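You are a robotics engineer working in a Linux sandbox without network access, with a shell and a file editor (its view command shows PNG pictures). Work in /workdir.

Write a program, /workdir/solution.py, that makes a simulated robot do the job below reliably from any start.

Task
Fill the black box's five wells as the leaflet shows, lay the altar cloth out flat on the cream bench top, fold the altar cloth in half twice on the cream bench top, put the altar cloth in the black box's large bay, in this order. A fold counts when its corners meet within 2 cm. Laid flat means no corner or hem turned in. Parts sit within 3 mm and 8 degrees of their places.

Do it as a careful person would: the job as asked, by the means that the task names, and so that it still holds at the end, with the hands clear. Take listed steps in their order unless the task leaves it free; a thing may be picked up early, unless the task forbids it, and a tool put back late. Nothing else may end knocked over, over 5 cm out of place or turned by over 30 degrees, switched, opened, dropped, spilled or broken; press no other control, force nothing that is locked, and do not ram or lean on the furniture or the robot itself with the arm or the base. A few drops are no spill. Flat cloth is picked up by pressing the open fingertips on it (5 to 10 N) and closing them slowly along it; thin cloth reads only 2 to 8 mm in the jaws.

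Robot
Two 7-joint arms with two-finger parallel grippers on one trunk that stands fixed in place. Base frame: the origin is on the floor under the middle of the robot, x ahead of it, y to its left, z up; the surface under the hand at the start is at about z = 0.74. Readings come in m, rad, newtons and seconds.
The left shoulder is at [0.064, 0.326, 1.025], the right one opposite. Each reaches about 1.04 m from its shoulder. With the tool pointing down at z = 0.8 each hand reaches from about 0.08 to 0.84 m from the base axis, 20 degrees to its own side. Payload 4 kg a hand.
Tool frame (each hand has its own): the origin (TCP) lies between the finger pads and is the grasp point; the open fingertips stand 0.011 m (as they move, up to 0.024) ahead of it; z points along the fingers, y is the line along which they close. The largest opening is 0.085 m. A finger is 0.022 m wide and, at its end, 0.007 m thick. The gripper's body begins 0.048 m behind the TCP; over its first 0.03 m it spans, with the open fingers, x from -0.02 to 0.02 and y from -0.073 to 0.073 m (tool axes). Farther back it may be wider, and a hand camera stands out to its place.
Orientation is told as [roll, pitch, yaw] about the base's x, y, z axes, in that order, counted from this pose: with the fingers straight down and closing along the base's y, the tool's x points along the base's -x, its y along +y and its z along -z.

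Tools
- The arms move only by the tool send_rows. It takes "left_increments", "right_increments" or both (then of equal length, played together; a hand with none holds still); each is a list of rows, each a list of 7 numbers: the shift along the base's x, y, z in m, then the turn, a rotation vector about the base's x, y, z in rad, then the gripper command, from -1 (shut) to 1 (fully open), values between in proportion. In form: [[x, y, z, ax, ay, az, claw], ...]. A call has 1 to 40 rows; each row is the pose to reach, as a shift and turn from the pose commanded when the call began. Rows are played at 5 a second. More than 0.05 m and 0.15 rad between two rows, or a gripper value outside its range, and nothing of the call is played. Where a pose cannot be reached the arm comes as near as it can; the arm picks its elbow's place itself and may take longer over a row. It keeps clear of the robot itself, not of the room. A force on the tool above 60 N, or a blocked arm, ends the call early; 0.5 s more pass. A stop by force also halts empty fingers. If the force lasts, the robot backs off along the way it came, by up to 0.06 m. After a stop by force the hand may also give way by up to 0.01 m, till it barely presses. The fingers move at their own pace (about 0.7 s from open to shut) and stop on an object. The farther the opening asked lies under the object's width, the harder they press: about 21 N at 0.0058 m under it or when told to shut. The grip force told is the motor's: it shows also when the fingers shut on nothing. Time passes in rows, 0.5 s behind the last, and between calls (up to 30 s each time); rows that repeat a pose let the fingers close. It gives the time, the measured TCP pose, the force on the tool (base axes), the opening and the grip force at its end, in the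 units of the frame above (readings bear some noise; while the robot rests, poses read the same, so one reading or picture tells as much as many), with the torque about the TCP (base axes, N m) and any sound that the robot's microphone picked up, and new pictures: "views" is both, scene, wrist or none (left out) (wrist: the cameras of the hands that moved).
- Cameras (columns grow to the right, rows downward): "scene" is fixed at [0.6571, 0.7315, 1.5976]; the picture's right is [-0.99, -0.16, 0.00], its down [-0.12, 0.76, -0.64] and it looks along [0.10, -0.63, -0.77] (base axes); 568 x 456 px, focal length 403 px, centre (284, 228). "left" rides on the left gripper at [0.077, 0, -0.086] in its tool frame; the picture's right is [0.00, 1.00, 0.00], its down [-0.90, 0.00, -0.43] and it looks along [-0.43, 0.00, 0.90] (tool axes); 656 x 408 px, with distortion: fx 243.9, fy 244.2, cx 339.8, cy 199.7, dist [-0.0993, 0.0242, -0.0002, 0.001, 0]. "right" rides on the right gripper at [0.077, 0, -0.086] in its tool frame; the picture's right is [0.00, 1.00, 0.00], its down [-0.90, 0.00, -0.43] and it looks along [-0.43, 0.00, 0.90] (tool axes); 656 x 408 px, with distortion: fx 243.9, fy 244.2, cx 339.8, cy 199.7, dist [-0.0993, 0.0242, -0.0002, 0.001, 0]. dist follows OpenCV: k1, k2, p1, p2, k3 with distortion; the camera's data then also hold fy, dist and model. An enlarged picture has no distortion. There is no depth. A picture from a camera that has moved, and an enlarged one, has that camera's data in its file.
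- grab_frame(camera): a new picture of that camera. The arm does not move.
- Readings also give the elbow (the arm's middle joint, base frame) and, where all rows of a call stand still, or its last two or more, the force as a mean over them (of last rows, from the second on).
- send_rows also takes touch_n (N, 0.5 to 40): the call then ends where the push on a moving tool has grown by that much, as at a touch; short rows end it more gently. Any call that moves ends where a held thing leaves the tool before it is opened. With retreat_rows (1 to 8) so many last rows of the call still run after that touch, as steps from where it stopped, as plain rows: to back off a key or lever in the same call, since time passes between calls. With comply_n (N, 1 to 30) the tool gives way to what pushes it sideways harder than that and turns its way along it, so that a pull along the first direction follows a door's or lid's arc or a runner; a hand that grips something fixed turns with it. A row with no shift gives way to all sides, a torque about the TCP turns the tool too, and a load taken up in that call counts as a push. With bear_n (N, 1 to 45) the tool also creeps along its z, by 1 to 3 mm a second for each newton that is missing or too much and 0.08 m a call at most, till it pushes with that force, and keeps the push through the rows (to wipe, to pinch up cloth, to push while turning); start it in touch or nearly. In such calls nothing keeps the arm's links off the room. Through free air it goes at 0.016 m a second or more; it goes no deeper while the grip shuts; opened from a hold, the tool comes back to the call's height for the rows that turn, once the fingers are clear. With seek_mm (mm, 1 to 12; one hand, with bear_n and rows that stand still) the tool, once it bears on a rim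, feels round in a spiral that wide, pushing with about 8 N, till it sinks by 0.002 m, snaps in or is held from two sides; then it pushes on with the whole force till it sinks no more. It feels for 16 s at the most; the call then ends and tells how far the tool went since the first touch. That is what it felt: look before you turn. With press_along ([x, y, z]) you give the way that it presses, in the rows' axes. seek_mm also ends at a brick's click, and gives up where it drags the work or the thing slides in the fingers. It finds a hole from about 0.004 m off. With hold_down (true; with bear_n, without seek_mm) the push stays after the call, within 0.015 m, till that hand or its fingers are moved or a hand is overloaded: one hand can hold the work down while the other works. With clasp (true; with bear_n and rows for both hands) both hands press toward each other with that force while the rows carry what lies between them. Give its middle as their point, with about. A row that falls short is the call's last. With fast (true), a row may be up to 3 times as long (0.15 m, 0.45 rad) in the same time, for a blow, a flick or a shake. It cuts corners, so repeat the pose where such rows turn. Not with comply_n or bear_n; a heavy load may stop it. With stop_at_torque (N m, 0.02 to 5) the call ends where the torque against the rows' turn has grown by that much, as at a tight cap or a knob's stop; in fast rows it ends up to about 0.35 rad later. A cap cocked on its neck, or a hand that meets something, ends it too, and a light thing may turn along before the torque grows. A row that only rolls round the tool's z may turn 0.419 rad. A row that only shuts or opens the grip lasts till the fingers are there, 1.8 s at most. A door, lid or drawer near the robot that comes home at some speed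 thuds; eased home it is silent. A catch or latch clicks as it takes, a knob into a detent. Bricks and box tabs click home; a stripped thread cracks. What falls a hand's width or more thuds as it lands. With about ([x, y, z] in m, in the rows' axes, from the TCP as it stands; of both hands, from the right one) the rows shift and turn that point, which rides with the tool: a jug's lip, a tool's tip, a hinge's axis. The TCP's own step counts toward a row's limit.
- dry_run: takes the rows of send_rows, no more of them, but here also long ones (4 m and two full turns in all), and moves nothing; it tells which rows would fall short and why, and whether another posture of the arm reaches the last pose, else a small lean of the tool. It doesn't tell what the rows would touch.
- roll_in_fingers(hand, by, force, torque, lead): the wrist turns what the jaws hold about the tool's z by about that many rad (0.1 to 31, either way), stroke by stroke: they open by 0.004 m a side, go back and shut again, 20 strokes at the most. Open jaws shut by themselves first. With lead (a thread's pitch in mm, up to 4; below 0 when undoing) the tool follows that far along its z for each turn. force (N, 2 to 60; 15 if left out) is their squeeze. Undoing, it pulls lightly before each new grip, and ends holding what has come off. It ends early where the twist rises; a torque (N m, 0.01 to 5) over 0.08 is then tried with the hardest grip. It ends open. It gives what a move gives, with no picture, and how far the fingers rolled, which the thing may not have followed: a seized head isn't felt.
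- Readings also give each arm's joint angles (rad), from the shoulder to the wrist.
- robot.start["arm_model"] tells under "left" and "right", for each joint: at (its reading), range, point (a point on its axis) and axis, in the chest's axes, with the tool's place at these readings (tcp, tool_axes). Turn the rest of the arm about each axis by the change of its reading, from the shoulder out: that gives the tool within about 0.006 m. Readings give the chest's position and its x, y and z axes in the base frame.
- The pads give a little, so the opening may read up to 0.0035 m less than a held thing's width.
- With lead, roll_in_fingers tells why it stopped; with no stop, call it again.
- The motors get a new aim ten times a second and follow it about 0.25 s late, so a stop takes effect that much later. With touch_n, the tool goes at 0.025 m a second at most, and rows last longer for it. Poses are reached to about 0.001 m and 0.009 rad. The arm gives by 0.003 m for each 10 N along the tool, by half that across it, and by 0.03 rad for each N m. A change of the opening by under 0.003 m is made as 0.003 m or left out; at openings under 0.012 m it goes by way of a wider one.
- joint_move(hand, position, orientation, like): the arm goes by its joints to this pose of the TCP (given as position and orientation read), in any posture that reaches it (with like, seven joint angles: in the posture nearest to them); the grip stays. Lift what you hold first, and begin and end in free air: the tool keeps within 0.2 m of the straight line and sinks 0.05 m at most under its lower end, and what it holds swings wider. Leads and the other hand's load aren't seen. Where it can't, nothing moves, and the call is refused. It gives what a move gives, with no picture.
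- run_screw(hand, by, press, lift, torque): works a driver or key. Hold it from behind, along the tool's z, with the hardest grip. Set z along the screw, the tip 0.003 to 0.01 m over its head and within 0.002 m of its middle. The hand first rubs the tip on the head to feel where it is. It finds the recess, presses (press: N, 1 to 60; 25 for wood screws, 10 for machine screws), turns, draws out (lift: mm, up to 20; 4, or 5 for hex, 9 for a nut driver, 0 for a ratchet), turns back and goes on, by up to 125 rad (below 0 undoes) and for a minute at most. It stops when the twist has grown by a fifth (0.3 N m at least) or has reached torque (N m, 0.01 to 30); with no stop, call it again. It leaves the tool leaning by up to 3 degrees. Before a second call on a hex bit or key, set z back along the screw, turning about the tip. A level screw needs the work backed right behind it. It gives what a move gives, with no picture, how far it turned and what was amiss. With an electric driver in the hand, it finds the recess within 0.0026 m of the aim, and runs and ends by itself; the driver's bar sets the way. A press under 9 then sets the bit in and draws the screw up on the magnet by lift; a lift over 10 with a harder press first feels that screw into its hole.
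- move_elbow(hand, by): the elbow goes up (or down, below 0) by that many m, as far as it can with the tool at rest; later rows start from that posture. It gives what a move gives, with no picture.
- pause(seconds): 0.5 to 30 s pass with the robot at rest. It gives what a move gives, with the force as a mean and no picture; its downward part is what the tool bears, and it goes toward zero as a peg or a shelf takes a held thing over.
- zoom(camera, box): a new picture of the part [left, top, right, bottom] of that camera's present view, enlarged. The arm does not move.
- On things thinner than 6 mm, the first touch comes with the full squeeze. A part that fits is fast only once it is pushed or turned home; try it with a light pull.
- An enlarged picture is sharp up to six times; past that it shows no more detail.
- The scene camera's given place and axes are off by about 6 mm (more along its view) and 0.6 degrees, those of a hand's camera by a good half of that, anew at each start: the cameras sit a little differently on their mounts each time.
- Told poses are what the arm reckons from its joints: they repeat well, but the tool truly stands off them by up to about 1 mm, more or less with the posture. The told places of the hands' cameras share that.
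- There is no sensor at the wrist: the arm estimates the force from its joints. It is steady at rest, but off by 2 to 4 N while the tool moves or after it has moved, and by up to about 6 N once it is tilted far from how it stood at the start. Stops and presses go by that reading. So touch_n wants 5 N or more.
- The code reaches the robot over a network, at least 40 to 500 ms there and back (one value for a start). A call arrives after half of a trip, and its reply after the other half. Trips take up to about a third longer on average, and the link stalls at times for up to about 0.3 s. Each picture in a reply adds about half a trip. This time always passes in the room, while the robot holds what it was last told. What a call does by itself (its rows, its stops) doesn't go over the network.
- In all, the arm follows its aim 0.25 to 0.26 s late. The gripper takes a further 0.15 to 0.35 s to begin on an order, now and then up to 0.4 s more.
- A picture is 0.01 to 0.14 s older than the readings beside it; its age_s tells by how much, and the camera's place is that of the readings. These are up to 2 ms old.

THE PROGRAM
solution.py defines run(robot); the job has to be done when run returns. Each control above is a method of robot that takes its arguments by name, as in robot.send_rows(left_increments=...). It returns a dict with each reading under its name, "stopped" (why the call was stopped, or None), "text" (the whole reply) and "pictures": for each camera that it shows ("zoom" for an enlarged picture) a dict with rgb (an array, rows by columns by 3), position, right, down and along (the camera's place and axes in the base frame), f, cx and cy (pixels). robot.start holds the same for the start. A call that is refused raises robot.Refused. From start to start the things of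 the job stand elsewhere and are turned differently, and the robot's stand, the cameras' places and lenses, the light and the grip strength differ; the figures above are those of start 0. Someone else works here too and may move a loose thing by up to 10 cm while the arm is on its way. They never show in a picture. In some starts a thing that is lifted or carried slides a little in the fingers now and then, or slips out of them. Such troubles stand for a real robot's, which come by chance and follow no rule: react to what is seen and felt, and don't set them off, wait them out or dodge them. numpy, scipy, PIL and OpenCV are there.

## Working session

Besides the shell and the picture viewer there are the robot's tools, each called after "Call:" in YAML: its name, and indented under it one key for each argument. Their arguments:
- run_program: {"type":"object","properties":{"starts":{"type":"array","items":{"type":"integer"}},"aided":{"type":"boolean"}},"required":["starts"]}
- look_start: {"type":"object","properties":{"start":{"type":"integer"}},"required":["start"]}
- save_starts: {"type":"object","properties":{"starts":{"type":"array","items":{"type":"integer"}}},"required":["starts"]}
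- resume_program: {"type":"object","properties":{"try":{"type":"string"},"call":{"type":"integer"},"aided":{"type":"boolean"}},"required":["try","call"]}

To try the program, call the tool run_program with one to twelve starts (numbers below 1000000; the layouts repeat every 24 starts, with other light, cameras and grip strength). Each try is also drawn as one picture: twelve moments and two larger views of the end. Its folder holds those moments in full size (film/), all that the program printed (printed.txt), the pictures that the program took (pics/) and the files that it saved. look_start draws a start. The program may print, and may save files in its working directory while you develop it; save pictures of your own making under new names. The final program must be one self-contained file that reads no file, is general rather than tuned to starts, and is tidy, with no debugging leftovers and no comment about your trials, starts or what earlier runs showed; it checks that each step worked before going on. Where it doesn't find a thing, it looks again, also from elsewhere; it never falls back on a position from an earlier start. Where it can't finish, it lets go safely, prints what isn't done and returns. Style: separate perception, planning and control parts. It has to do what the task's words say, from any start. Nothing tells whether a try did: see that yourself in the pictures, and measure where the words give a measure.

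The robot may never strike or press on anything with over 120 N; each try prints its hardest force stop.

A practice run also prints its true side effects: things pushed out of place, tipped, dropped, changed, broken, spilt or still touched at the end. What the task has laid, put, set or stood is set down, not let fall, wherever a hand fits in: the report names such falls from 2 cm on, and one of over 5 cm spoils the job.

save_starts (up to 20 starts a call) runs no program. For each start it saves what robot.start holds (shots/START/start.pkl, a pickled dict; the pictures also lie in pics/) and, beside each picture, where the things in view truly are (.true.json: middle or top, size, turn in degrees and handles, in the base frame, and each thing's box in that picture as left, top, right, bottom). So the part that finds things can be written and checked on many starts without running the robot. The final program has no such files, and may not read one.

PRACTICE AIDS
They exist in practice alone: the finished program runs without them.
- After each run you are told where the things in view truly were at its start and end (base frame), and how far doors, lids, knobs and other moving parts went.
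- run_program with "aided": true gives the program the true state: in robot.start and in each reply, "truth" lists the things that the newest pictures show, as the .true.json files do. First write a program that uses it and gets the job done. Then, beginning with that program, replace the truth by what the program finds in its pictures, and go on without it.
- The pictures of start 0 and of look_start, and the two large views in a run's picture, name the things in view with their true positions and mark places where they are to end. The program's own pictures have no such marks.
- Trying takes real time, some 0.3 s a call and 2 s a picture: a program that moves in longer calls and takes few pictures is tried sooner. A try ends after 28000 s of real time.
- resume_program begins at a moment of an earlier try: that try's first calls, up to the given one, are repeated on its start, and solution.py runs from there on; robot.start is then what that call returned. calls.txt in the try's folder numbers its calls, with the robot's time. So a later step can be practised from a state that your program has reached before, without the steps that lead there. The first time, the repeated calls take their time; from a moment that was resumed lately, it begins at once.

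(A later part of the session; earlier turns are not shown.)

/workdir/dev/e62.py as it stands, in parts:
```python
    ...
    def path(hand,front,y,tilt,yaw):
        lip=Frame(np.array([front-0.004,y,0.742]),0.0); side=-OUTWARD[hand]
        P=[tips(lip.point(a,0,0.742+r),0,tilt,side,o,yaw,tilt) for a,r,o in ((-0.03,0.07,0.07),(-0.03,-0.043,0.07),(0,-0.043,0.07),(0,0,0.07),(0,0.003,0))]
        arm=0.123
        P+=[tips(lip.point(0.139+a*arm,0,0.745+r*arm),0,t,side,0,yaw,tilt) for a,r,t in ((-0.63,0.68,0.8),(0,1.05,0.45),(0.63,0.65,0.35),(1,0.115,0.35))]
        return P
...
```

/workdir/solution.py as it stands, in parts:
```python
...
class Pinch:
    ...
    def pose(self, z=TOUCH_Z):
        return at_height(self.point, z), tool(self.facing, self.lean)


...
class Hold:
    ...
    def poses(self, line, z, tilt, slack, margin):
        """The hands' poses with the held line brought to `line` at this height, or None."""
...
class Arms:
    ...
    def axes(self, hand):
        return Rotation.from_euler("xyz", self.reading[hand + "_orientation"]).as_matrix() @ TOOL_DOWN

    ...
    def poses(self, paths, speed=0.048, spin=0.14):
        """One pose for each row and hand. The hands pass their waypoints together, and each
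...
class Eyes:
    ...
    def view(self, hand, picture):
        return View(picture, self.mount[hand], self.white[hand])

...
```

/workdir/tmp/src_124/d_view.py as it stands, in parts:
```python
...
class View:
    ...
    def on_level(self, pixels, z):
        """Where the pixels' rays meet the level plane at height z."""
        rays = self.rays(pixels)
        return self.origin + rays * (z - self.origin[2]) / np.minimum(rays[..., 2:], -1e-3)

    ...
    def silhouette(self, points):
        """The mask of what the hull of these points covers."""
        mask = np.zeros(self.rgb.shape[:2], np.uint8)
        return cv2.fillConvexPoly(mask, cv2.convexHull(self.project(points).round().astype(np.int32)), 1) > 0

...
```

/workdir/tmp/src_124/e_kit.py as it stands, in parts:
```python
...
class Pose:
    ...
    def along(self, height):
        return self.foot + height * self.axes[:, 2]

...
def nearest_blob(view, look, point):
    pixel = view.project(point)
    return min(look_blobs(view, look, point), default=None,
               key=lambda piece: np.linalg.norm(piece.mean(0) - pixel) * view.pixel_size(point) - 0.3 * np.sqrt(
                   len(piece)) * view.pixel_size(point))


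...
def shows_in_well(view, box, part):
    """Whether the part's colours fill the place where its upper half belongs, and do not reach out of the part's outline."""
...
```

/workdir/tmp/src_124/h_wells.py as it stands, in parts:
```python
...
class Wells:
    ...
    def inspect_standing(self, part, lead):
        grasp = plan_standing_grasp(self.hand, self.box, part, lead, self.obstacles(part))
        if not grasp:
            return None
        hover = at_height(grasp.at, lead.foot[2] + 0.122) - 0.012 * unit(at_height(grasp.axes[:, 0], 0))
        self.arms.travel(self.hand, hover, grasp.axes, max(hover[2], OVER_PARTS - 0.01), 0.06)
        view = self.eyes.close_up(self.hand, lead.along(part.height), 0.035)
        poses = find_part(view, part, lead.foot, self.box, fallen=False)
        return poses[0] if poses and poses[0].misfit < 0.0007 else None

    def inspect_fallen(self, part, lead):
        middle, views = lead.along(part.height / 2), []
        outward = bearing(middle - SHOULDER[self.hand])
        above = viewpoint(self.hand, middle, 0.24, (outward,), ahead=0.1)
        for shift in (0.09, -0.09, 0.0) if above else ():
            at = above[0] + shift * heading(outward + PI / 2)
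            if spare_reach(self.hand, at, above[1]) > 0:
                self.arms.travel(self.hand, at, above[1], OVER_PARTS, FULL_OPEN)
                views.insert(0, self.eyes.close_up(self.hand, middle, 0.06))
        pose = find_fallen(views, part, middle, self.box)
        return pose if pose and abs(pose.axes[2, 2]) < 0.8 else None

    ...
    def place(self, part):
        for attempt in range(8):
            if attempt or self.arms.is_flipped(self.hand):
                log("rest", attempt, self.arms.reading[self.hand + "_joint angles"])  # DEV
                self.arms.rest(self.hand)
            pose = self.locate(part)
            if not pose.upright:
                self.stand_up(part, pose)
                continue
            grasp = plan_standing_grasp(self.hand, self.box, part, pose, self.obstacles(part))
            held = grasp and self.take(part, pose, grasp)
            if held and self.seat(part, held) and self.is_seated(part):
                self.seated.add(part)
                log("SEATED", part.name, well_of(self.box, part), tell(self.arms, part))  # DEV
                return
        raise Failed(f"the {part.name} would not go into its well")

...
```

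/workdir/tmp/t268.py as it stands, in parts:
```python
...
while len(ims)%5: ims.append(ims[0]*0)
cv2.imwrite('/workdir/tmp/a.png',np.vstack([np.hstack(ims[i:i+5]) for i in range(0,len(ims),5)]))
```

```bash
cd /workdir && sed -n 908,1046p solution.py; sed -n 1606,1734p solution.py; sed -n 395,432p solution.py
```

```text
GRIP_HEIGHT = 0.051  # of the TCP above a standing part's foot
JAW_PLAY = 0.012
OVER_PARTS = 0.875   # a TCP at this height passes over all parts
SLIDE_ROOM = 0.025   # kept under a carried part, which may slide down in the fingers
TIP_AHEAD = 0.022    # of the fingertips before the TCP when nearly shut


@dataclass
class Grasp:
    at: np.ndarray
    axes: np.ndarray
    opening: float
    room: float = 0.0
    raises: bool = False  # whether more lean stands the part up


def obstacle_points(box, poses):
    """Points on the box's rim and on the parts {part: pose}."""
    top = box.grid(np.linspace(-BOX_HALF, BOX_END, 54), np.linspace(-BOX_HALF, BOX_HALF, 44), BOX_TOP).reshape(-1, 3)
    rim = top[np.abs(box.local(top)).max(1) > BAY_HALF - 0.001]
    points = [rim, rim - 0.012 * UP]
    for part, pose in poses.items():
        hull = Look((), tuple((part.width / 2, z) for z in np.linspace(0, part.height, 8)), sides=12)
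        points.append(pose.foot + hull.outline @ pose.axes.T)
    return np.vstack(points)


def hand_room(at, axes, opening, points):
    """The least gap between the points and the fingers, their links, the gripper's body and its camera."""
    local = (points - at) @ axes
    local[:, 1] = np.abs(local[:, 1])
    half = opening / 2
    blocks = np.array([[(-0.011, half, -0.005), (0.011, half + 0.009, TIP_AHEAD)],
                       [(-0.014, half, -0.025), (0.014, half + 0.017, -0.005)],
                       [(-0.02, half, -0.048), (0.02, half + 0.032, -0.025)],
                       [(-0.038, 0, -0.3), (0.038, 0.07, -0.06)],
                       [(0.04, 0, -0.12), (0.1, 0.025, -0.07)]])
    beyond = np.maximum(blocks[:, :1] - local, local - blocks[:, 1:])
    return float((np.linalg.norm(np.maximum(beyond, 0), axis=-1) + np.minimum(beyond.max(-1), 0)).min())


def reaches(hand, at, axes, margin=0.005):
    """Whether the hand gets to the pose from above."""
    return min(spare_reach(hand, at, axes), spare_reach(hand, at_height(at, OVER_PARTS), axes)) > margin


def grip_point(foot, facing, lean):
    """Where the TCP is when the pads' ends hold a part that stands on `foot`."""
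    return foot + GRIP_HEIGHT * UP - 0.016 * np.sin(lean) * heading(facing)


def seating_facing(hand, box, part, lean):
    """The facing at the well that keeps the fingers out of the row and a prism's faces in line; or None."""
    row = box.yaw + PI / 2
    facings = [row + side * PI / 6 for side in (-1, 1, -5, 5)] if part.prism else [row, row + PI]
    spares = {facing: min(spare_reach(hand, grip_point(well_of(box, part, z), facing, lean), tool(facing, lean))
                          for z in (WELL_FLOOR, OVER_PARTS - GRIP_HEIGHT + 0.015)) for facing in facings}
    facing = max(spares, key=lambda f: min(spares[f], 0.05) - 0.01 * abs(wrap(f)))
    return facing if spares[facing] > 0.008 else None


def plan_standing_grasp(hand, box, part, pose, points):
    """A grasp of a standing part that is clear of the points and leans as little as the way to its well allows."""
    for lean in np.arange(PLUMB_LEAN, 1.1, 0.05):
        seat = seating_facing(hand, box, part, lean)
        if seat is None:
            continue
        first, step = (bearing(pose.axes[:, 0]), PI / 3) if part.prism else (seat, PI / 18)
        options = []
        for facing in first + np.arange(round(2 * PI / step)) * step:
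            grasp = Grasp(grip_point(pose.foot, facing, lean), tool(facing, lean), part.width + JAW_PLAY)
            if reaches(hand, grasp.at, grasp.axes):
                grasp.room = hand_room(grasp.at, grasp.axes, grasp.opening, points)
                options.append((min(grasp.room, 0.012) - 0.003 * abs(wrap(facing - seat)), grasp))
        if options:
            return max(options, key=lambda option: option[0])[1]
    return None


def plan_lying_grasp(hand, part, pose, points, margin=0.005):
    """A grasp of a fallen part. The best kind faces its top, so that raising the hand's lean stands it up."""
    way, options = bearing(pose.axes[:, 2]), []
    kinds = [(0.0, lean, height, 0.02 - 0.004 * lean) for lean in (-0.45, -0.3, -0.15) for height in (0.044, 0.038)]
    kinds += [(swing, lean, part.height / 2, 0.002 * np.cos(swing) ** 2 - 0.002 * abs(lean))
              for swing in (0.0, PI, PI / 2, -PI / 2) for lean in (0.0, 0.3, 0.6, -0.3)]
    for swing, lean, height, merit in kinds:
        axes, middle = tool(way + swing, lean), pose.along(height)
        tips = middle - UP * (part.width / 2 - 0.003 - 0.011 * abs(np.sin(lean)))
        at = tips - TIP_AHEAD * axes[:, 2] + 0.008 * np.sin(lean) * heading(way + swing)
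        opening = min(FULL_OPEN, (part.width if np.cos(swing) ** 2 > 0.5 else part.height) + JAW_PLAY)
        if reaches(hand, at, axes, margin):
            room = hand_room(at, axes, opening, points)
            options.append((min(room, 0.002) * 10 + merit, Grasp(at, axes, opening, room, merit > 0.01)))
    return max(options, key=lambda option: option[0])[1] if options else None


def plan_set_down(hand, box, part, held, now, upright, spots, points):
    """The TCP pose that stands or lays the held part on the nearest of the spots where it can be taken again.
    `held` is the part's pose in the tool's frame and `now` in the base frame."""
    closing = now.axes @ held.axes[1]
    raised = Rotation.align_vectors([UP, closing], [now.axes[:, 2], closing], weights=[100, 1])[0].as_matrix()
    for spot in sorted(spots, key=lambda spot: span(spot, now.foot)):
        if np.linalg.norm((points - spot)[:, :2], axis=1).min() < 0.075:
            continue
        for yaw in bearing(spot - SHOULDER[hand]) + np.array([-0.35, 0.35, -0.7, 0.7, -1.1, 1.1, -1.5, 1.5]):
            if upright:
                pose = Pose(spot, turn(UP * (yaw - bearing(closing) - PI / 2)) @ raised @ now.axes)
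            else:
                axes = turn(UP * (yaw - bearing(now.axes[:, 2]))) @ now.axes
                pose = Pose(spot + UP * part.width / 2 - 0.03 * axes[:, 2], axes)
            axes = pose.axes @ held.axes.T
            at = pose.foot - axes @ held.foot
            if (reaches(hand, at, axes, 0.015) and np.linalg.norm(wrist_offset(hand, at, axes)) > 0.36
                    and min(hand_room(at - back * axes[:, 2], axes, 0.05, points) for back in (0, 0.06)) > 0.012):
                again = (plan_standing_grasp(hand, box, part, pose, points) if upright
                         else plan_lying_grasp(hand, part, pose, points, margin=0.025))
                if again and (upright or again.raises):
                    return at, axes
    return None


def carry_lift(route, points):
    """The height at which a held part's foot passes the points along this route."""
    way = np.vstack([np.linspace(a, b, 20) for a, b in zip(route, route[1:])])
    near = np.linalg.norm(points[:, None, :2] - way[:, :2], axis=-1).min(1) < 0.06
    return max([BOX_TOP, *points[near, 2]]) + SLIDE_ROOM


# ======================================================================================
# Planning: the cloth
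# ======================================================================================

TOUCH_Z = 0.765     # of the TCP when the fingertips stand on the bench
HELD_BELOW = 0.018  # from the TCP down to the pinched cloth
TIGHT, ROOMY = 0.004, 0.012  # reach to spare for a move to be made now, and for one that is only foreseen
OVER_CLOTH, ARMS_BERTH = 0.85, 0.04
CORNER_INSET, CORNER_LEAN = 0.035, 0.35
WIPE_OPEN, WIPE_INSET, WIPE_BEYOND, WIPE_LEANS = 0.013, 0.028, 0.003, (0.25, 0.38, 0.5, 0.65, 0.8)



# ======================================================================================
# Control: the arms
# ======================================================================================


@dataclass
class Step:
    """A waypoint of one hand. What is None stays as it is."""
    at: object = None
    axes: object = None
    opening: object = None
    rows: int = 1


class Arms:
    """Moves the hands through absolute poses and keeps the latest readings."""

    def __init__(self, robot):
        self.robot = robot
        self.reading = robot.start
        self.asked = {hand: FULL_OPEN if self.opening(hand) > 0.08 else 0.0 if self.opening(hand) < 0.01
                      else self.opening(hand) for hand in HANDS}

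    def place(self, hand):
        return np.array(self.reading[hand + "_position"], float)

    def axes(self, hand):
        return Rotation.from_euler("xyz", self.reading[hand + "_orientation"]).as_matrix() @ TOOL_DOWN

    def opening(self, hand):
        return self.reading[hand + "_opening"]

    def force(self, hand):
        return np.array(self.reading[hand + "_contact_force"], float)

    def poses(self, paths, speed=0.048, spin=0.14):
        """One pose for each row and hand. The hands pass their waypoints together, and each
        wrist turns the way that stays clear of its last joint's end."""
        now, poses = {}, {hand: [] for hand in paths}
        for hand in paths:
            swing, facing = swing_and_facing(self.axes(hand))
            now[hand] = np.r_[self.place(hand), swing, free_facing(hand, self.place(hand), self.axes(hand), facing),
                              self.asked[hand]]
        for steps in itertools.zip_longest(*paths.values(), fillvalue=Step()):
            goal, count = {}, 1
            for hand, step in zip(paths, steps):
                new = now[hand].copy()
                if step.at is not None:
                    new[:3] = step.at
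                if step.axes is not None:
                    new[3:6], facing = swing_and_facing(step.axes)
                    new[6] = free_facing(hand, new[:3], step.axes, facing)
                if step.opening is not None:
                    new[7] = step.opening
                change = new - now[hand]
                angle = np.linalg.norm(change[3:6] + UP * change[6]) * (1 + 0.4 * np.linalg.norm(new[3:6]))
                count = max(count, step.rows, int(np.ceil(np.linalg.norm(change[:3]) / speed - 1e-6)),
                            int(np.ceil(angle / spin - 1e-6)))
                goal[hand] = new
            for hand in paths:
                for state in np.linspace(now[hand], goal[hand], count + 1)[1:]:
                    poses[hand].append((state[:3], turn(state[3:6]) @ tool(state[6]), state[7]))
            now = goal
        return poses

    @staticmethod
    def _rows(poses, place, axes):
        return [[*map(float, at - place), *map(float, Rotation.from_matrix(to @ axes.T).as_rotvec()),
                 float(np.clip(2 * opening / FULL_OPEN - 1, -1, 1))] for at, to, opening in poses]

    def move(self, paths, speed=0.048, spin=0.14, **options):
        """Play the waypoints {hand: [Step]}. True if nothing stopped the call or fell short."""
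        poses = self.poses(paths, speed, spin)
        base = {hand: (self.place(hand), self.axes(hand)) for hand in paths}
        total = len(next(iter(poses.values())))
        for first in range(0, total, 40):
            part = {hand: poses[hand][first:first + 40] for hand in paths}
            rows = {hand + "_increments": self._rows(part[hand], *base[hand]) for hand in paths}
            self.reading = self.robot.send_rows(**rows, **options)
            if self.reading["stopped"] or "out of reach" in self.reading["text"]:
                return False
            for hand in paths:
                base[hand], self.asked[hand] = part[hand][-1][:2], part[hand][-1][2]
        return True

    def could(self, paths):
        """Whether the robot reckons that it could play these waypoints, with its arms clear of each other."""
        poses = self.poses(paths)
        rows = {hand + "_increments": self._rows(poses[hand][:40], self.place(hand), self.axes(hand)) for hand in paths}
        return "fall short" not in self.robot.dry_run(**rows)["text"]

    def go(self, hand, *steps, **options):
        return self.move({hand: list(steps)}, **options)

    def travel(self, hand, at, axes, height, opening=None):
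        """Go to the pose by way of this height, or higher where either end lies higher."""
        here, steps = self.place(hand), []
        if here[2] < height - 0.005:
            steps.append(Step(at_height(here, height)))
        steps.append(Step(at_height(at, max(at[2], height)), axes, opening))
        if at[2] < height:
            steps.append(Step(at))
        return self.go(hand, *steps)

    def settle(self, hand, at, axes):
        """Take out what is left between the measured pose and the wanted one."""
        for _ in range(2):
            slant = np.linalg.norm(Rotation.from_matrix(axes @ self.axes(hand).T).as_rotvec())
            if np.linalg.norm(self.place(hand) - at) > 0.0004 or slant > 0.006:
                self.go(hand, Step(at, axes))

    def is_flipped(self, hand):
        """Whether the wrist has turned over on its way. Like that, its last joint soon meets its end."""
        return self.reading[hand + "_joint angles"][5] < 0

    def rest(self, hand):
        """Rise clear of the things and go by the joints to the rest pose, elbow up and with the wrist mid-range."""
        if self.place(hand)[2] < OVER_PARTS + 0.02:
            self.go(hand, Step(at_height(self.place(hand), OVER_PARTS + 0.05)))
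        at, axes = rest_pose(hand)
        angles = Rotation.from_matrix(axes @ TOOL_DOWN).as_euler("xyz")
        try:
            self.reading = self.robot.joint_move(hand=hand, position=list(map(float, at)),
                                                 orientation=list(map(float, angles)), like=easy_posture(hand, at))
        except self.robot.Refused:
            self.go(hand, Step(at, axes))


@dataclass(frozen=True)
class Part:
    """A part of the kit. `well` is its well's place along the row, `body` how it looks from the side,
    `tops` how from above, and `mark` the heights between which it has a pattern, or the colour of its first
    top, that its other end lacks."""
    name: str
    width: float
    height: float
    well: float
    body: Look
    tops: tuple = ()
    mark: tuple = (0.0, 0.0)

    @property
    def prism(self):
        return self.body.sides == 6


# In the order of the leaflet's steps.
PARTS = (
    Part("votive candle", 0.032, 0.058, 0.0808,
         Look(("red",), ((0.016, 0), (0.016, 0.0575))), mark=(0.0615, 0.064)),
    Part("moon oil bottle", 0.026, 0.078, 0.0387,
         Look(("blue",), ((0.0125, 0), (0.0125, 0.047), (0.008, 0.062)), bridge=0.01),
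         (Look(("cap",), ((0.0087, 0.062), (0.0087, 0.078))), Look(("blue",), ((0.012, 0.047), (0.008, 0.06)))),
         (0.036, 0.046)),
    Part("rose salt jar", 0.030, 0.062, -0.0024,
         Look(("pink", "cork"), ((0.0147, 0), (0.0147, 0.048), (0.0128, 0.062))),
         (Look(("cork",), ((0.0115, 0.051), (0.0128, 0.062))),), (0.054, 0.06)),
    Part("jade point", 0.024, 0.072, -0.0433,
         Look(("green",), ((0.0137, 0), (0.0137, 0.054), (0, 0.072)), sides=6)),
    Part("incense tube", 0.026, 0.065, -0.0824,
         Look(("yellow",), ((0.0128, 0), (0.0128, 0.065))), mark=(0.039, 0.058)),
)
RAYS = np.array([[np.cos(a), np.sin(a)] for a in np.arange(32) * PI / 16])
```

```bash
cd /workdir && sed -n 376,393p solution.py && sed -n 433,584p solution.py && sed -n 130,226p solution.py && cat dev/b.sh && sed -n 1736,1779p solution.py
```

```text
@dataclass(frozen=True)
class Look:
    """A piece of a part that stands out by its colours, as (radius, height) rings.
    Gaps in it up to twice `bridge` are closed."""
    colours: tuple
    rings: tuple
    sides: int = 24
    bridge: float = 0.002

    def outline(self):
        angles = (np.arange(self.sides) + 0.5) * 2 * PI / self.sides
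        return np.array([[r * np.sin(a), r * np.cos(a), z] for r, z in self.rings for a in angles])

    @property
    def middle(self):
        return (self.rings[0][1] + self.rings[-1][1]) / 2
@dataclass
class Pose:
    """Where a part is: the middle of its foot, and its axes with the third toward its top.
    The second axis stands square to two of a prism's faces."""
    foot: np.ndarray
    axes: np.ndarray
    misfit: float = 0.0

    @property
    def upright(self):
        return self.axes[2, 2] > 0.9

    def along(self, height):
        return self.foot + height * self.axes[:, 2]

    def held_at(self, at, axes):
        """This pose in the frame of a tool."""
        return Pose(axes.T @ (self.foot - at), axes.T @ self.axes)

    def carried_to(self, at, axes):
        """This pose, given in a tool's frame, in the base frame."""
        return Pose(at + axes @ self.foot, axes @ self.axes)


def look_blobs(view, look, near):
    """The pixel groups that have the look's colours and could be it by their size, if it is about as
    far off as the point `near`."""
    size = max(view.pixel_size(near), 5e-5)
    mask = tidied(view.mask(*look.colours), max(1, 0.001 / size), 0)
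    return [own for piece in blobs(tidied(mask, 0, look.bridge / size), 6e-5 / size ** 2)
            for own in [piece[mask[tuple(piece.T[::-1])]]] if 6e-5 < len(own) * size ** 2 < 6e-3]


def nearest_blob(view, look, point):
    pixel = view.project(point)
    return min(look_blobs(view, look, point), default=None,
               key=lambda piece: np.linalg.norm(piece.mean(0) - pixel) * view.pixel_size(point) - 0.3 * np.sqrt(
                   len(piece)) * view.pixel_size(point))


def fit_outline(sights, look, pose_of, guess, prior=lambda x: []):
    """Fit pose_of(x) so that the look's outline touches the piece of each (view, piece) from all sides."""
    middle = pose_of(np.asarray(guess, float)).along(look.middle)
    extents = [(view, (piece @ RAYS.T).max(0) + 0.5, view.pixel_size(middle)) for view, piece in sights]

    def misfits(x):
        pose = pose_of(x[:-1])
        points = pose.foot + look.outline @ pose.axes.T
        gaps = [(extent - (view.project(points) @ RAYS.T).max(0)) * size - x[-1] for view, extent, size in extents]
        return np.r_[np.concatenate(gaps), x[-1], prior(x[:-1])]

    fit = least_squares(misfits, [*guess, 0], loss="soft_l1", f_scale=0.0004, x_scale=0.001, max_nfev=40)
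    pose = pose_of(fit.x[:-1])
    blur = 1.5 * extents[0][2]
    pose.misfit = float(np.mean(np.abs(fit.fun[:len(RAYS) * len(sights)])) + max(abs(fit.x[-1]) - blur, 0) / 2)
    return pose


def fit_standing(view, look, piece, box):
    ground = BENCH_Z
    for _ in range(2):
        middle = view.on_level(piece.mean(0), ground + look.middle)
        ground = ground_at(box, middle)
    prism = look.sides == 6
    return min((fit_outline([(view, piece)], look,
                            lambda x: Pose(at_height(x, ground), turn(UP * (yaw + 30 * x[2] * prism))), [*middle[:2], 0])
                for yaw in ((0, 0.35, 0.7) if prism else (0,))), key=lambda pose: pose.misfit)


def fit_lying(sights, part, box):
    """The two best poses of a fallen part, one for each way round. Several views also tell how it is propped."""
    view, piece = sights[0]
    points = view.on_level(piece[::max(1, len(piece) // 400)], BENCH_Z + part.width / 2)
    middle = points.mean(0)
    level = min(ground_at(box, middle), BOX_TOP) + part.width / 2
    way = bearing(np.linalg.svd(points - middle, full_matrices=False)[2][0])
    free, poses = len(sights) > 1, []
    for yaw in (way, way + PI):
        def pose_of(x):
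            axes = turn(UP * (yaw + 30 * x[2])) @ turn([0, PI / 2 - 30 * x[4] * free, 0]) @ turn(UP * PI / 2)
            return Pose(at_height(x, level + x[3] * free) - part.body.middle * axes[:, 2], axes)

        poses.append(fit_outline(sights, part.body, pose_of, [*middle[:2], 0, 0, 0], lambda x: 0.03 * x[3:]))
    return sorted(poses, key=lambda pose: pose.misfit)


def mark_strength(view, part, pose):
    """How clearly the picture has the part's mark where this pose would have it."""
    toward = unit(view.origin - pose.along(part.mark[0]))
    across = unit(np.cross(toward, pose.axes[:, 2]))
    radius = part.width / 2 if part.mark[0] < part.height else 0.0
    patch = np.array([[pose.along(h) + across * s + toward * 0.9 * radius for h in np.linspace(*part.mark, 24)]
                      for s in np.linspace(-1, 1, 24) * max(0.5 * radius, 0.003)])
    if "cork" in part.body.colours:
        return float(view.sample(view.mask("cork").astype(np.float32), view.project(patch)).mean())
    grey = view.rgb.astype(np.float32).mean(-1)
    fine, coarse = (cv2.GaussianBlur(grey, (0, 0), width / view.pixel_size(pose.foot)) for width in (0.0004, 0.001))
    return float(np.abs(view.sample(fine - coarse, view.project(patch))).mean())


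def find_fallen(views, part, near, box):
    """The pose of a part that lies near this point, from close views; or None."""
    sights = [(view, piece) for view in views for piece in [nearest_blob(view, part.body, near)] if piece is not None]
    if not sights:
        return None
    poses = fit_lying(sights, part, box)
    if poses[1].misfit < poses[0].misfit + 0.0004 and part.mark[1]:
        poses.sort(key=lambda pose: -sum(mark_strength(view, part, pose) for view, _ in sights))
    return poses[0] if poses[0].misfit < 0.002 else None


def on_bench(view, piece):
    """Whether the pixel group has the bench top or what lies on it round about, and not the floor."""
    middle, reach = piece.mean(0), 4 + 1.2 * np.ptp(piece, axis=0).max() / 2
    ring = middle + reach * RAYS
    ring = ring[view.inside(ring)]
    return len(ring) > 8 and view.sample(view.mask("bench", "cap", "purple").astype(np.float32), ring[None]).mean() > 0.3


def find_part(view, part, near, box, fallen=True):
    """The poses that the part could be in by this picture, the best fit first."""
    poses = []
    for look in part.tops or (part.body,):
        poses += [fit_standing(view, look, piece, box)
                  for piece in look_blobs(view, look, at_height(near, BENCH_Z + look.middle)) if on_bench(view, piece)]
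    if fallen:
        poses += [fit_lying([(view, piece)], part, box)[0]
                  for piece in look_blobs(view, part.body, at_height(near, BENCH_Z + 0.015)) if on_bench(view, piece)]
    return sorted(poses, key=lambda pose: pose.misfit)


def shows_in_well(view, box, part):
    """Whether the part's colours fill the place where its upper half belongs, and do not reach out of the part's outline."""
    foot, rings, mask = well_of(box, part), part.body.outline, tidied(view.mask(*part.body.colours), 1, 0)
    upper, roomy = view.silhouette(foot + np.maximum(rings, [-1, -1, 0.03])), view.silhouette(foot + rings * [1.35, 1.35, 1.06])
    pieces = [piece for piece in blobs(mask) if upper[tuple(piece.T[::-1])].any()]
    return (bool(pieces) and mask[upper].mean() > (0.02 if "blue" in part.body.colours else 0.35)
            and roomy[tuple(np.vstack(pieces).T[::-1])].mean() > 0.85)


def rides_along(before, after):
    """Whether the box's stars keep their places in these pictures, between which the hand has risen."""
    first, second = star_pixels(before), star_pixels(after)
    return min(len(first), len(second)) > 1 and np.median(np.linalg.norm(first[:, None] - second, axis=-1).min(1)) < 13


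def is_bare(view, spot, radius=0.05):
    """Whether the picture shows nothing but bench top round this spot."""
    pixels = view.project(spot + np.c_[RAYS, np.zeros(len(RAYS))] * radius * np.array([0.2, 0.6, 1])[:, None, None])
    return view.inside(pixels).all() and view.sample(view.mask("bench").astype(np.float32), pixels).mean() > 0.9


def shades(rgb, white):
    """The three measures of COLOURS. An overexposed green or red counts as no weaker than in the bench top's colour."""
    rgb = rgb.astype(np.float32)
    for k in (1, 0):
        rgb[..., k] = np.maximum(rgb[..., k], (rgb[..., k] > 248) * rgb[..., k + 1] * white[k] / white[k + 1])
    logs = np.log((rgb + 4) / (white + 4).astype(np.float32))
    return logs[..., 0] - logs[..., 1], logs[..., 2] - logs[..., 1], np.exp(logs.max(-1))


def coloured(shade, *names):
    return np.any([np.all([(low < part) & (part < high) for part, (low, high) in zip(shade, COLOURS[name])], 0)
                   for name in names], 0)


def disc(radius):
    return cv2.getStructuringElement(cv2.MORPH_ELLIPSE, (2 * int(radius) + 1,) * 2)


def tidied(mask, specks, holes):
    """The mask without specks and holes up to these radii."""
    mask = cv2.morphologyEx(mask.astype(np.uint8), cv2.MORPH_OPEN, disc(specks))
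    return cv2.morphologyEx(mask, cv2.MORPH_CLOSE, disc(holes)) > 0


def blobs(mask, least=1):
    """The mask's connected pieces as arrays of (column, row), the largest first."""
    count, labels, stats, _ = cv2.connectedComponentsWithStats(mask.astype(np.uint8))
    pieces = []
    for label in sorted(range(1, count), key=lambda k: -stats[k, 4]):
        left, top, width, height, area = stats[label]
        if area >= least:
            pieces.append(np.argwhere(labels[top:top + height, left:left + width] == label)[:, ::-1] + [left, top])
    return pieces


class View:
    """A picture with its camera. `mount` corrects the told pose: a shift and a turn in camera axes."""

    def __init__(self, picture, mount=np.zeros(6), white=None):
        self.picture, self.white = picture, white
        self.rgb = np.asarray(picture["rgb"])
        told = Rotation.from_matrix(np.column_stack([picture[k] for k in ("right", "down", "along")])).as_matrix()
        self.origin = np.array(picture["position"], float) + told @ mount[:3]
        self.axes = told @ turn(mount[3:])
        self.focal = np.array([picture["f"], picture.get("fy", picture["f"])], float)
        self.centre = np.array([picture["cx"], picture["cy"]], float) - 0.5
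        self.dist = np.array(picture.get("dist", np.zeros(5)), float)
        self.size = np.array(self.rgb.shape[1::-1])

    def project(self, points):
        local = (np.asarray(points, float) - self.origin) @ self.axes
        flat = local[..., :2] / np.maximum(local[..., 2:], 1e-3)
        x, y = flat[..., 0], flat[..., 1]
        k1, k2, p1, p2, k3 = self.dist
        r2 = np.minimum(x * x + y * y, 4.0)
        gain = 1 + r2 * (k1 + r2 * (k2 + r2 * k3))
        bent = np.stack([x * gain + 2 * p1 * x * y + p2 * (r2 + 2 * x * x),
                         y * gain + 2 * p2 * x * y + p1 * (r2 + 2 * y * y)], -1)
        return bent * self.focal + self.centre

    def rays(self, pixels):
        pixels = np.asarray(pixels, float)
        bent = ((pixels - self.centre) / self.focal).reshape(-1, 1, 2)
        flat = cv2.undistortPointsIter(bent, np.eye(3), self.dist, None, None, (cv2.TERM_CRITERIA_COUNT, 20, 0))
        rays = np.c_[flat[:, 0], np.ones(len(flat))] @ self.axes.T
        return (rays / np.linalg.norm(rays, axis=1, keepdims=True)).reshape(*pixels.shape[:-1], 3)

    def on_level(self, pixels, z):
        """Where the pixels' rays meet the level plane at height z."""
        rays = self.rays(pixels)
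        return self.origin + rays * (z - self.origin[2]) / np.minimum(rays[..., 2:], -1e-3)

    def inside(self, pixels, margin=2):
        return np.all((pixels >= margin) & (pixels <= self.size - 1 - margin), axis=-1)

    def sample(self, image, pixels):
        """The image's values at these pixels, which come as a two-dimensional array of them."""
        pixels = pixels.astype(np.float32)
        return cv2.remap(image, pixels[..., 0], pixels[..., 1], cv2.INTER_LINEAR)

    def silhouette(self, points):
        """The mask of what the hull of these points covers."""
        mask = np.zeros(self.rgb.shape[:2], np.uint8)
        return cv2.fillConvexPoly(mask, cv2.convexHull(self.project(points).round().astype(np.int32)), 1) > 0

    def pixel_size(self, point):
        return float((point - self.origin) @ self.axes[:, 2]) / self.focal[0]

    def shade(self):
        return shades(cv2.GaussianBlur(self.rgb.astype(np.float32), (0, 0), 0.8), self.white)

    def mask(self, *names):
        return coloured(self.shade, *names)


# ======================================================================================
#!/bin/bash
cd /workdir; cat src/a_head.py src/d_view.py src/e_kit.py $(ls src/e2_*.py 2>/dev/null) src/b_reach.py src/f_plan_kit.py $(ls src/f2_*.py 2>/dev/null) src/c_control.py src/g_eyes.py src/h_wells.py src/i_cloth.py src/j_run.py src/z_dev.py dev/$1.py > solution.py; python3 -c "import ast;ast.parse(open('solution.py').read())"
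class Eyes:
    """Takes pictures with the hands' cameras and keeps what is known about these."""

    def __init__(self, robot, arms):
        self.robot, self.arms = robot, arms
        self.mount = {hand: np.zeros(6) for hand in HANDS}
        self.lens = {hand: robot.start["pictures"][hand] for hand in HANDS}
        self.white = {hand: bench_colour(self.lens[hand]["rgb"]) for hand in HANDS}
        self.seat = {}
        for hand in HANDS:
            view, axes = View(self.lens[hand]), arms.axes(hand)
            self.seat[hand] = axes.T @ (view.origin - arms.place(hand)), axes.T @ view.axes

    def view(self, hand, picture):
        return View(picture, self.mount[hand], self.white[hand])

    def expected(self, hand):
        """The camera as it stands now, without a new picture."""
        shift, axes = (self.arms.axes(hand) @ part for part in self.seat[hand])
        return self.view(hand, {**self.lens[hand], "position": self.arms.place(hand) + shift,
                                "right": axes[:, 0], "down": axes[:, 1], "along": axes[:, 2]})

    def look(self, hand, rebalance=False):
        """A new picture. With `rebalance` the bench top in it sets the camera's white."""
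        picture = self.robot.grab_frame(camera=hand)["pictures"][hand]
        if rebalance:
            self.white[hand] = bench_colour(picture["rgb"])
        return self.view(hand, picture)

    def close_up(self, hand, points, margin):
        """An enlarged picture that holds these points with a margin in metres round them."""
        camera = self.expected(hand)
        points = np.reshape(points, (-1, 3))
        pixels, margin = camera.project(points), margin / camera.pixel_size(points.mean(0))
        low, high = pixels.min(0) - margin, pixels.max(0) + margin
        half = min(max(np.max((high - low) / camera.size), 1 / 6), 1) * camera.size / 2
        middle = np.clip((low + high) / 2, half, camera.size - half)
        box = [int(v) for v in (*(middle - half), *(middle + half))]
        return self.view(hand, self.robot.zoom(camera=hand, box=box)["pictures"]["zoom"])


# ======================================================================================
# Control: filling the wells
# ======================================================================================
```

```bash
cd /workdir && diff -r src tmp/src_124 && echo src-same; cat > dev/lean.py <<'E'
import sys,glob,json,cv2,numpy as np,os
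from multiprocessing import Pool
ns={}; exec(''.join(open('/workdir/src/%s.py'%n).read() for n in ('a_head','d_view','e_kit')),ns); ns['log']=lambda *a:None
def load(f):
    j=json.load(open(f[:-3]+'json')); j['rgb']=cv2.imread(f)[...,::-1].copy(); return j
def work(d):
    cv2.setNumThreads(1)
    fs=sorted(glob.glob(d+'/pics/*.png')); rights=[f for f in fs if 'right' in f][1:]
    white=ns['bench_colour'](load(rights[0])['rgb'])
    found=ns['find_box'](ns['View'](load(rights[0]),np.zeros(6),white)) or ns['find_box'](ns['View'](load(rights[1]),np.zeros(6),white))
    box=found[0]; out=[]
    for f in [f for f in fs if 'zoom' in f][:(16 if '5406' in d else 6)]:
        v=ns['View'](load(f),np.zeros(6),white); c=v.on_level(v.size/2,0.80)
        if v.origin[2]>1.0: continue
        for p in ns['PARTS']:
            ps=[q for q in ns['find_part'](v,p,c,box,fallen=False)[:1] if q.misfit<0.0007 and ns['span'](q.foot,c)<0.02]
            for q in ps:
                piece=ns['nearest_blob'](v,p.body,q.along(p.body.middle))
                roomy=v.silhouette(q.foot+p.body.outline*[1.3,1.3,1.05])
                out.append((p.name,d[-9:],os.path.basename(f)[:3],None if piece is None else round(float(roomy[tuple(piece.T[::-1])].mean()),2)))
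    return out
if __name__=='__main__':
    ds=sorted(glob.glob('/workdir/runs/12[2456]_start*'))
    with Pool(os.cpu_count()) as pool: res=sum(pool.map(work,ds),[])
    for p in ns['PARTS']:
        r=[x for x in res if x[0]==p.name]; print(p.name,len(r),'none',sum(x[3] is None for x in r),sorted([x[1:] for x in r if x[3] is not None],key=lambda x:x[2])[:8])
E
nproc; time OMP_NUM_THREADS=1 OPENBLAS_NUM_THREADS=1 python3 dev/lean.py; cat dev/strip.sh; cat src/z_dev.py; cat src/j_run.py; cat dev/full.py
```

```text
src-same
2
votive candle 48 none 0 [('_start216', '014', 1.0), ('_start216', '027', 1.0), ('_start217', '014', 1.0), ('_start218', '015', 1.0), ('_start219', '014', 1.0), ('_start220', '015', 1.0), ('_start221', '014', 1.0), ('_start222', '015', 1.0)]
moon oil bottle 46 none 45 [('_start306', '032', 1.0)]
rose salt jar 50 none 0 [('start5406', '082', 0.62), ('start5406', '070', 0.65), ('start5406', '059', 0.66), ('_start216', '058', 1.0), ('_start217', '067', 1.0), ('_start218', '049', 1.0), ('_start219', '047', 1.0), ('_start220', '047', 1.0)]
jade point 46 none 0 [('_start216', '074', 1.0), ('_start217', '082', 1.0), ('_start219', '063', 1.0), ('_start220', '062', 1.0), ('_start221', '063', 1.0), ('_start222', '065', 1.0), ('_start223', '064', 1.0), ('_start224', '084', 1.0)]
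incense tube 44 none 0 [('_start216', '107', 1.0), ('_start217', '115', 1.0), ('_start219', '098', 1.0), ('_start220', '096', 1.0), ('_start221', '079', 1.0), ('_start222', '100', 1.0), ('_start223', '099', 1.0), ('_start224', '099', 1.0)]
#!/bin/bash
# builds the final, self-contained program
cd /workdir; cat src/a_head.py src/d_view.py src/e_kit.py src/e2_cloth.py src/b_reach.py src/f_plan_kit.py src/f2_plan_cloth.py src/c_control.py src/g_eyes.py src/h_wells.py src/i_cloth.py src/j_run.py | grep -v '# DEV$' > solution.py
python3 - <<'E'
import re,ast
s=open('solution.py').read()
s=re.sub(r'\n{4,}','\n\n\n',s)
s=re.sub(r'([^\n])\n\n(# ={20,}\n# [A-Z])',r'\1\n\n\n\2',s)
open('solution.py','w').write(s); ast.parse(s)
E
python3 -m pyflakes solution.py 2>/dev/null; grep -n "log(\|show(\|DEBUG\|truth" solution.py; wc solution.py
import time as _time, pickle as _pickle
_T0=_time.time(); _ARMS=[None]; CAP=[1e9]; LOUD=[False]
def log(*a):
    t=_ARMS[0].reading['time_s'] if _ARMS[0] else 0
    if t>CAP[0]: CAP[0]=1e9; raise SystemExit
    line=' '.join(map(str,['[%5.1f]'%t,*[np.round(x,4).tolist() if isinstance(x,(np.ndarray,float)) else x for x in a]])).replace('np.float64','').replace('array','')
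    open('log.txt','a').write(line+'\n')
    if LOUD[0]: print(line,flush=True)
def tr(A,name='altar cloth'):
    return {t['name']:t for t in A.reading.get('truth',[])}.get(name)
def show(A,tag=''):
    t=tr(A)
    if not t: log(tag,'no cloth truth'); return
    c=np.array(t['own_corners']); g=[(i,j,np.linalg.norm(c[i]-c[j])) for i in range(4) for j in range(i+1,4)]
    log(tag,'open',t['lies_open'],'top',t['top_z'],' '.join('(%.0f %.0f %.0f)'%tuple(1000*(p-[0,0,0.74])) for p in c),' '.join('%.0f'%(1000*d) for i,j,d in g)); return c
def tell(A,part,pose=None,facing=0):
    t=tr(A,part.name)
    if not t: return ''
    if pose is None: return 'TRUE %s tilt %s yaw %s z %s'%(t['centre'],t.get('tilt'),t['yaw'],t['foot_top_z'])
    return 'TRUE d %s dz %.4f tilt %s'%(Frame(pose.foot,facing).local(np.array(t['centre'])).round(4).tolist(),t['foot_top_z'][0]-pose.foot[2],t.get('tilt'))
def boot(robot):
    r=robot.pause(seconds=0.5); g=lambda h:1.0 if r[h+'_opening']>0.08 else -1.0 if r[h+'_opening']<0.01 else r[h+'_opening']/0.0425-1
    robot.start=robot.send_rows(left_increments=[[0,0,0,0,0,0,g('left')]],right_increments=[[0,0,0,0,0,0,g('right')]],views='wrist')
    A=Arms(robot); _ARMS[0]=A; E=Eyes(robot,A); t=tr(A,'cream bench top'); yaw=wrap(np.radians(t['yaw']),PI)
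    top=np.array(t.get('top',t.get('centre'))); return A,E,Frame(heading(yaw)*(top@heading(yaw)-0.36),yaw)
DEBUG=False; STOP=0
def boot2(robot,lead=None):
    A,E,bench=boot(robot); W=Wells(A,E,bench); W.seated=set(PARTS); W.prepare()
    return A,E,W,Cloth(A,E,W)
MOUNTS={(0.777,-0.287):[0.0004, -0.0026, -0.0021, -0.0004, -0.0055, -0.0064],(0.701,-0.386):[-0.002, -0.005, -0.0021, -0.0074, 0.0006, 0.0051],(0.75,-0.252):[0.0022, 0.0006, 0.0022, 0.0016, -0.0012, -0.0021],(0.387,-0.71):[0.0012, 0.0003, 0.0062, 0.0046, -0.0007, 0.0026],(0.712,-0.288):[0.0014, -0.001, 0.0042, -0.0014, 0.0027, 0.0001],(0.767,-0.223):[0.0012, -0.007, -0.0011, 0.0017, -0.0012, -0.0046],(0.77,-0.38):[0.0026, -0.0038, -0.0004, 0.002, -0.0033, -0.0024],(0.735,-0.328):[0.0013, -0.0021, 0.0021, -0.0013, 0.0015, -0.0004],(0.76,-0.366):[-0.0001, -0.0035, -0.0022, -0.0052, 0.0018, 0.0039],(0.75,-0.336):[-0.001, 0.0022, 0.001, 0.0015, 0.0031, 0.002]}
def boot3(robot):
    A,E,bench=boot(robot); W=Wells(A,E,bench); W.seated=set(PARTS)
    T={t['name']:t for t in robot.grab_frame(camera='scene')['truth']}; bx=T['altar kit box']; by=np.radians(bx['yaw'])
    W.box=Frame(at_height(np.array(bx['centre'])-0.026*heading(by),0.745),by)
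    E.mount['right']=np.array(MOUNTS[min(MOUNTS,key=lambda k:span(k,bx['centre']))])
    C=Cloth(A,E,W); C.place=np.array(T['altar cloth']['centre']); return A,E,W,C
FORCE=[]


# ======================================================================================
# The job
# ======================================================================================

def look_for_bench(arms, eyes):
    """The bench's frame, from the first pictures or else from looks ahead."""
    bench = find_bench([eyes.view(hand, eyes.lens[hand]) for hand in HANDS])
    for hand in HANDS:
        arms.rest(hand)
    for lean, facing in ((PLUMB_LEAN, 0.0), (0.8, 0.5), (0.8, -0.5)):
        if not bench:
            arms.move({hand: [Step(rest_pose(hand)[0], tool(facing, lean))] for hand in HANDS})
            bench = find_bench([eyes.look(hand, rebalance=True) for hand in HANDS])
    if not bench:
        raise Failed("the bench was not found")
    return bench


def withdraw(arms):
    """Set down what the hands still hold, open them and bring them clear."""
    for hand in HANDS:
        if arms.asked[hand] < 0.01 and arms.opening(hand) > HELD_OPENING:
            arms.go(hand, Step(at_height(arms.place(hand), TOUCH_Z)), touch_n=7)
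            arms.go(hand, Step(opening=min(FULL_OPEN, arms.opening(hand) + 0.02), rows=3))
        arms.travel(hand, *rest_pose(hand), OVER_PARTS, FULL_OPEN)


def run(robot):
    arms = Arms(robot)
    _ARMS[0] = arms  # DEV
    eyes, wells, cloth = Eyes(robot, arms), None, None
    try:
        wells = Wells(arms, eyes, look_for_bench(arms, eyes))
        wells.fill()
        cloth = Cloth(arms, eyes, wells)
        cloth.fold_and_stow()
    except (Failed, robot.Refused) as trouble:
        print("Stopped:", trouble)
    if cloth:
        cloth.set_down()
    withdraw(arms)
    undone = [f"seat the {part.name}" for part in PARTS if not wells or part not in wells.seated]
    undone += CLOTH_STEPS[cloth.done if cloth else 0:]
    print("Not done: " + "; ".join(undone) if undone else "The job is done.")
    show(arms, "end"); log("cpu", _time.process_time(), "real", _time.time() - _T0)  # DEV

real	0m34.942s
user	0m55.226s
sys	0m0.784s
```

```bash
cd /workdir && python3 - <<'E'
p='src/e_kit.py'; s=open(p).read()
old='def shows_in_well(view, box, part):'
new='''def leans_out(view, part, pose):
    """Whether the part's body reaches out of this standing pose's outline, as when it leans against something."""
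    piece = nearest_blob(view, part.body, pose.along(part.body.middle))
    roomy = view.silhouette(pose.foot + part.body.outline * [1.3, 1.3, 1.05])
    return piece is not None and roomy[tuple(piece.T[::-1])].mean() < 0.85


'''+old
assert s.count(old)==1; open(p,'w').write(s.replace(old,new))
p='src/h_wells.py'; s=open(p).read()
for old,new in (('''        return poses[0] if poses and poses[0].misfit < 0.0007 else None
''','''        if not poses or poses[0].misfit > 0.0007:
            return None
        leaning = self.inspect_fallen(part, lead) if leans_out(view, part, poses[0]) else None
        return leaning or poses[0]
'''),('abs(pose.axes[2, 2]) < 0.8 else','abs(pose.axes[2, 2]) < 0.88 else'),('for attempt in range(8):','for attempt in range(10):')):
    assert s.count(old)==1,old; s=s.replace(old,new)
open(p,'w').write(s)
E
bash dev/strip.sh; diff tmp/final_124.py solution.py
```

```text
119:    hues, burnt = np.log(rgb[:, ::2] / rgb[:, 1:2]), rgb[:, 0] > 249
135:    logs = np.log((rgb + 4) / (white + 4).astype(np.float32))
711:        return np.log(self.view.sample(self.view.shade[2], pixels) + 0.01), plain
  2487  14849 126635 solution.py
563a564,570
> def leans_out(view, part, pose):
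>     """Whether the part's body reaches out of this standing pose's outline, as when it leans against something."""
>     piece = nearest_blob(view, part.body, pose.along(part.body.middle))
>     roomy = view.silhouette(pose.foot + part.body.outline * [1.3, 1.3, 1.05])
>     return piece is not None and roomy[tuple(piece.T[::-1])].mean() < 0.85
> 
> 
1900c1907,1910
<         return poses[0] if poses and poses[0].misfit < 0.0007 else None
---
>         if not poses or poses[0].misfit > 0.0007:
>             return None
>         leaning = self.inspect_fallen(part, lead) if leans_out(view, part, poses[0]) else None
>         return leaning or poses[0]
1912c1922
<         return pose if pose and abs(pose.axes[2, 2]) < 0.8 else None
---
>         return pose if pose and abs(pose.axes[2, 2]) < 0.88 else None
2034c2044
<         for attempt in range(8):
---
>         for attempt in range(10):
```

Call:
run_program:
  starts: [5406]

```text
start 5406: the program ran to its end; ended at 400 s after 205 calls; force stops 0; side effects: none; picture: runs/127_start5406/film.png
truly, at the start (base frame, m): altar kit box middle [0.712, -0.288, 0.757], turned -88.0 degrees; votive candle middle [0.562, -0.375, 0.769], turned -106.0 degrees; moon oil bottle middle [0.551, -0.239, 0.779], turned -92.0 degrees; rose salt jar middle [0.647, -0.486, 0.771], turned -102.0 degrees; jade point middle [0.563, -0.319, 0.776], turned -70.0 degrees; incense tube middle [0.564, -0.458, 0.772], turned -87.0 degrees; altar cloth middle [0.677, 0.299, 0.761], its own corners [[0.578, 0.373, 0.742], [0.596, 0.225, 0.741], [0.648, 0.178, 0.741], [0.799, 0.33, 0.741]], 33% lying open; cream bench top top [0.85, 0.0, 0.74], turned 180.0 degrees; black box's large bay top [0.711, -0.262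, 0.744], turned -178.0 degrees
truly, at the end (base frame, m): altar kit box middle [0.713, -0.287, 0.757], turned -88.0 degrees; votive candle middle [0.799, -0.388, 0.781], turned -124.0 degrees; moon oil bottle middle [0.757, -0.39, 0.791], turned -91.0 degrees; rose salt jar middle [0.716, -0.392, 0.783], turned -101.0 degrees; jade point middle [0.675, -0.394, 0.788], turned -58.0 degrees; incense tube middle [0.636, -0.395, 0.784], turned -86.0 degrees; altar cloth middle [0.711, -0.259, 0.748], its own corners [[0.646, -0.339, 0.747], [0.651, -0.344, 0.746], [0.648, -0.338, 0.753], [0.646, -0.34, 0.745]], 27% lying open; cream bench top top [0.85, 0.0, 0.74], turned 180.0 degrees; black box's large bay top [0.712, -0.261, 0.744], turned -178.0 degrees
The job is done.
```

```bash
cd /workdir; for d in runs/127_start*; do echo "$d $(awk '{c=substr($4,1,1); if($4=="send_rows")c="."; printf "%s",c}' $d/calls.txt)"; done; python3 - <<'E'
import glob,os,cv2,numpy as np
fs=[f for f in sorted(glob.glob('/workdir/runs/127_start5406/pics/*.png')) if 40<=int(os.path.basename(f)[:3])<=150][:15]
ims=[]
for f in fs:
    im=cv2.imread(f); s=min(380/im.shape[1],240/im.shape[0]); im=cv2.resize(im,None,fx=s,fy=s,interpolation=cv2.INTER_AREA)
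    c=np.zeros((240,380,3),np.uint8); c[:im.shape[0],:im.shape[1]]=im[:240,:380]
    cv2.putText(c,os.path.basename(f)[:-4],(3,14),0,0.5,(0,0,255),1); ims.append(c)
while len(ims)%5: ims.append(np.zeros((240,380,3),np.uint8))
cv2.imwrite('/workdir/tmp/a.png',np.vstack([np.hstack(ims[i:i+5]) for i in range(0,len(ims),5)]))
E
```

```text
runs/127_start5406 jj.g.g.g.z....g.....g.z....g.....g.z....g...g.z....g....g.g.g............g.z....g....g.g.g...........g.gj.g.gz.d....gz.d....gz.d....gz.d....gz....gd..jj.gz.d....gz.g....gd..j.gz.g.d.....jj.gz....g..j.gzg..
```

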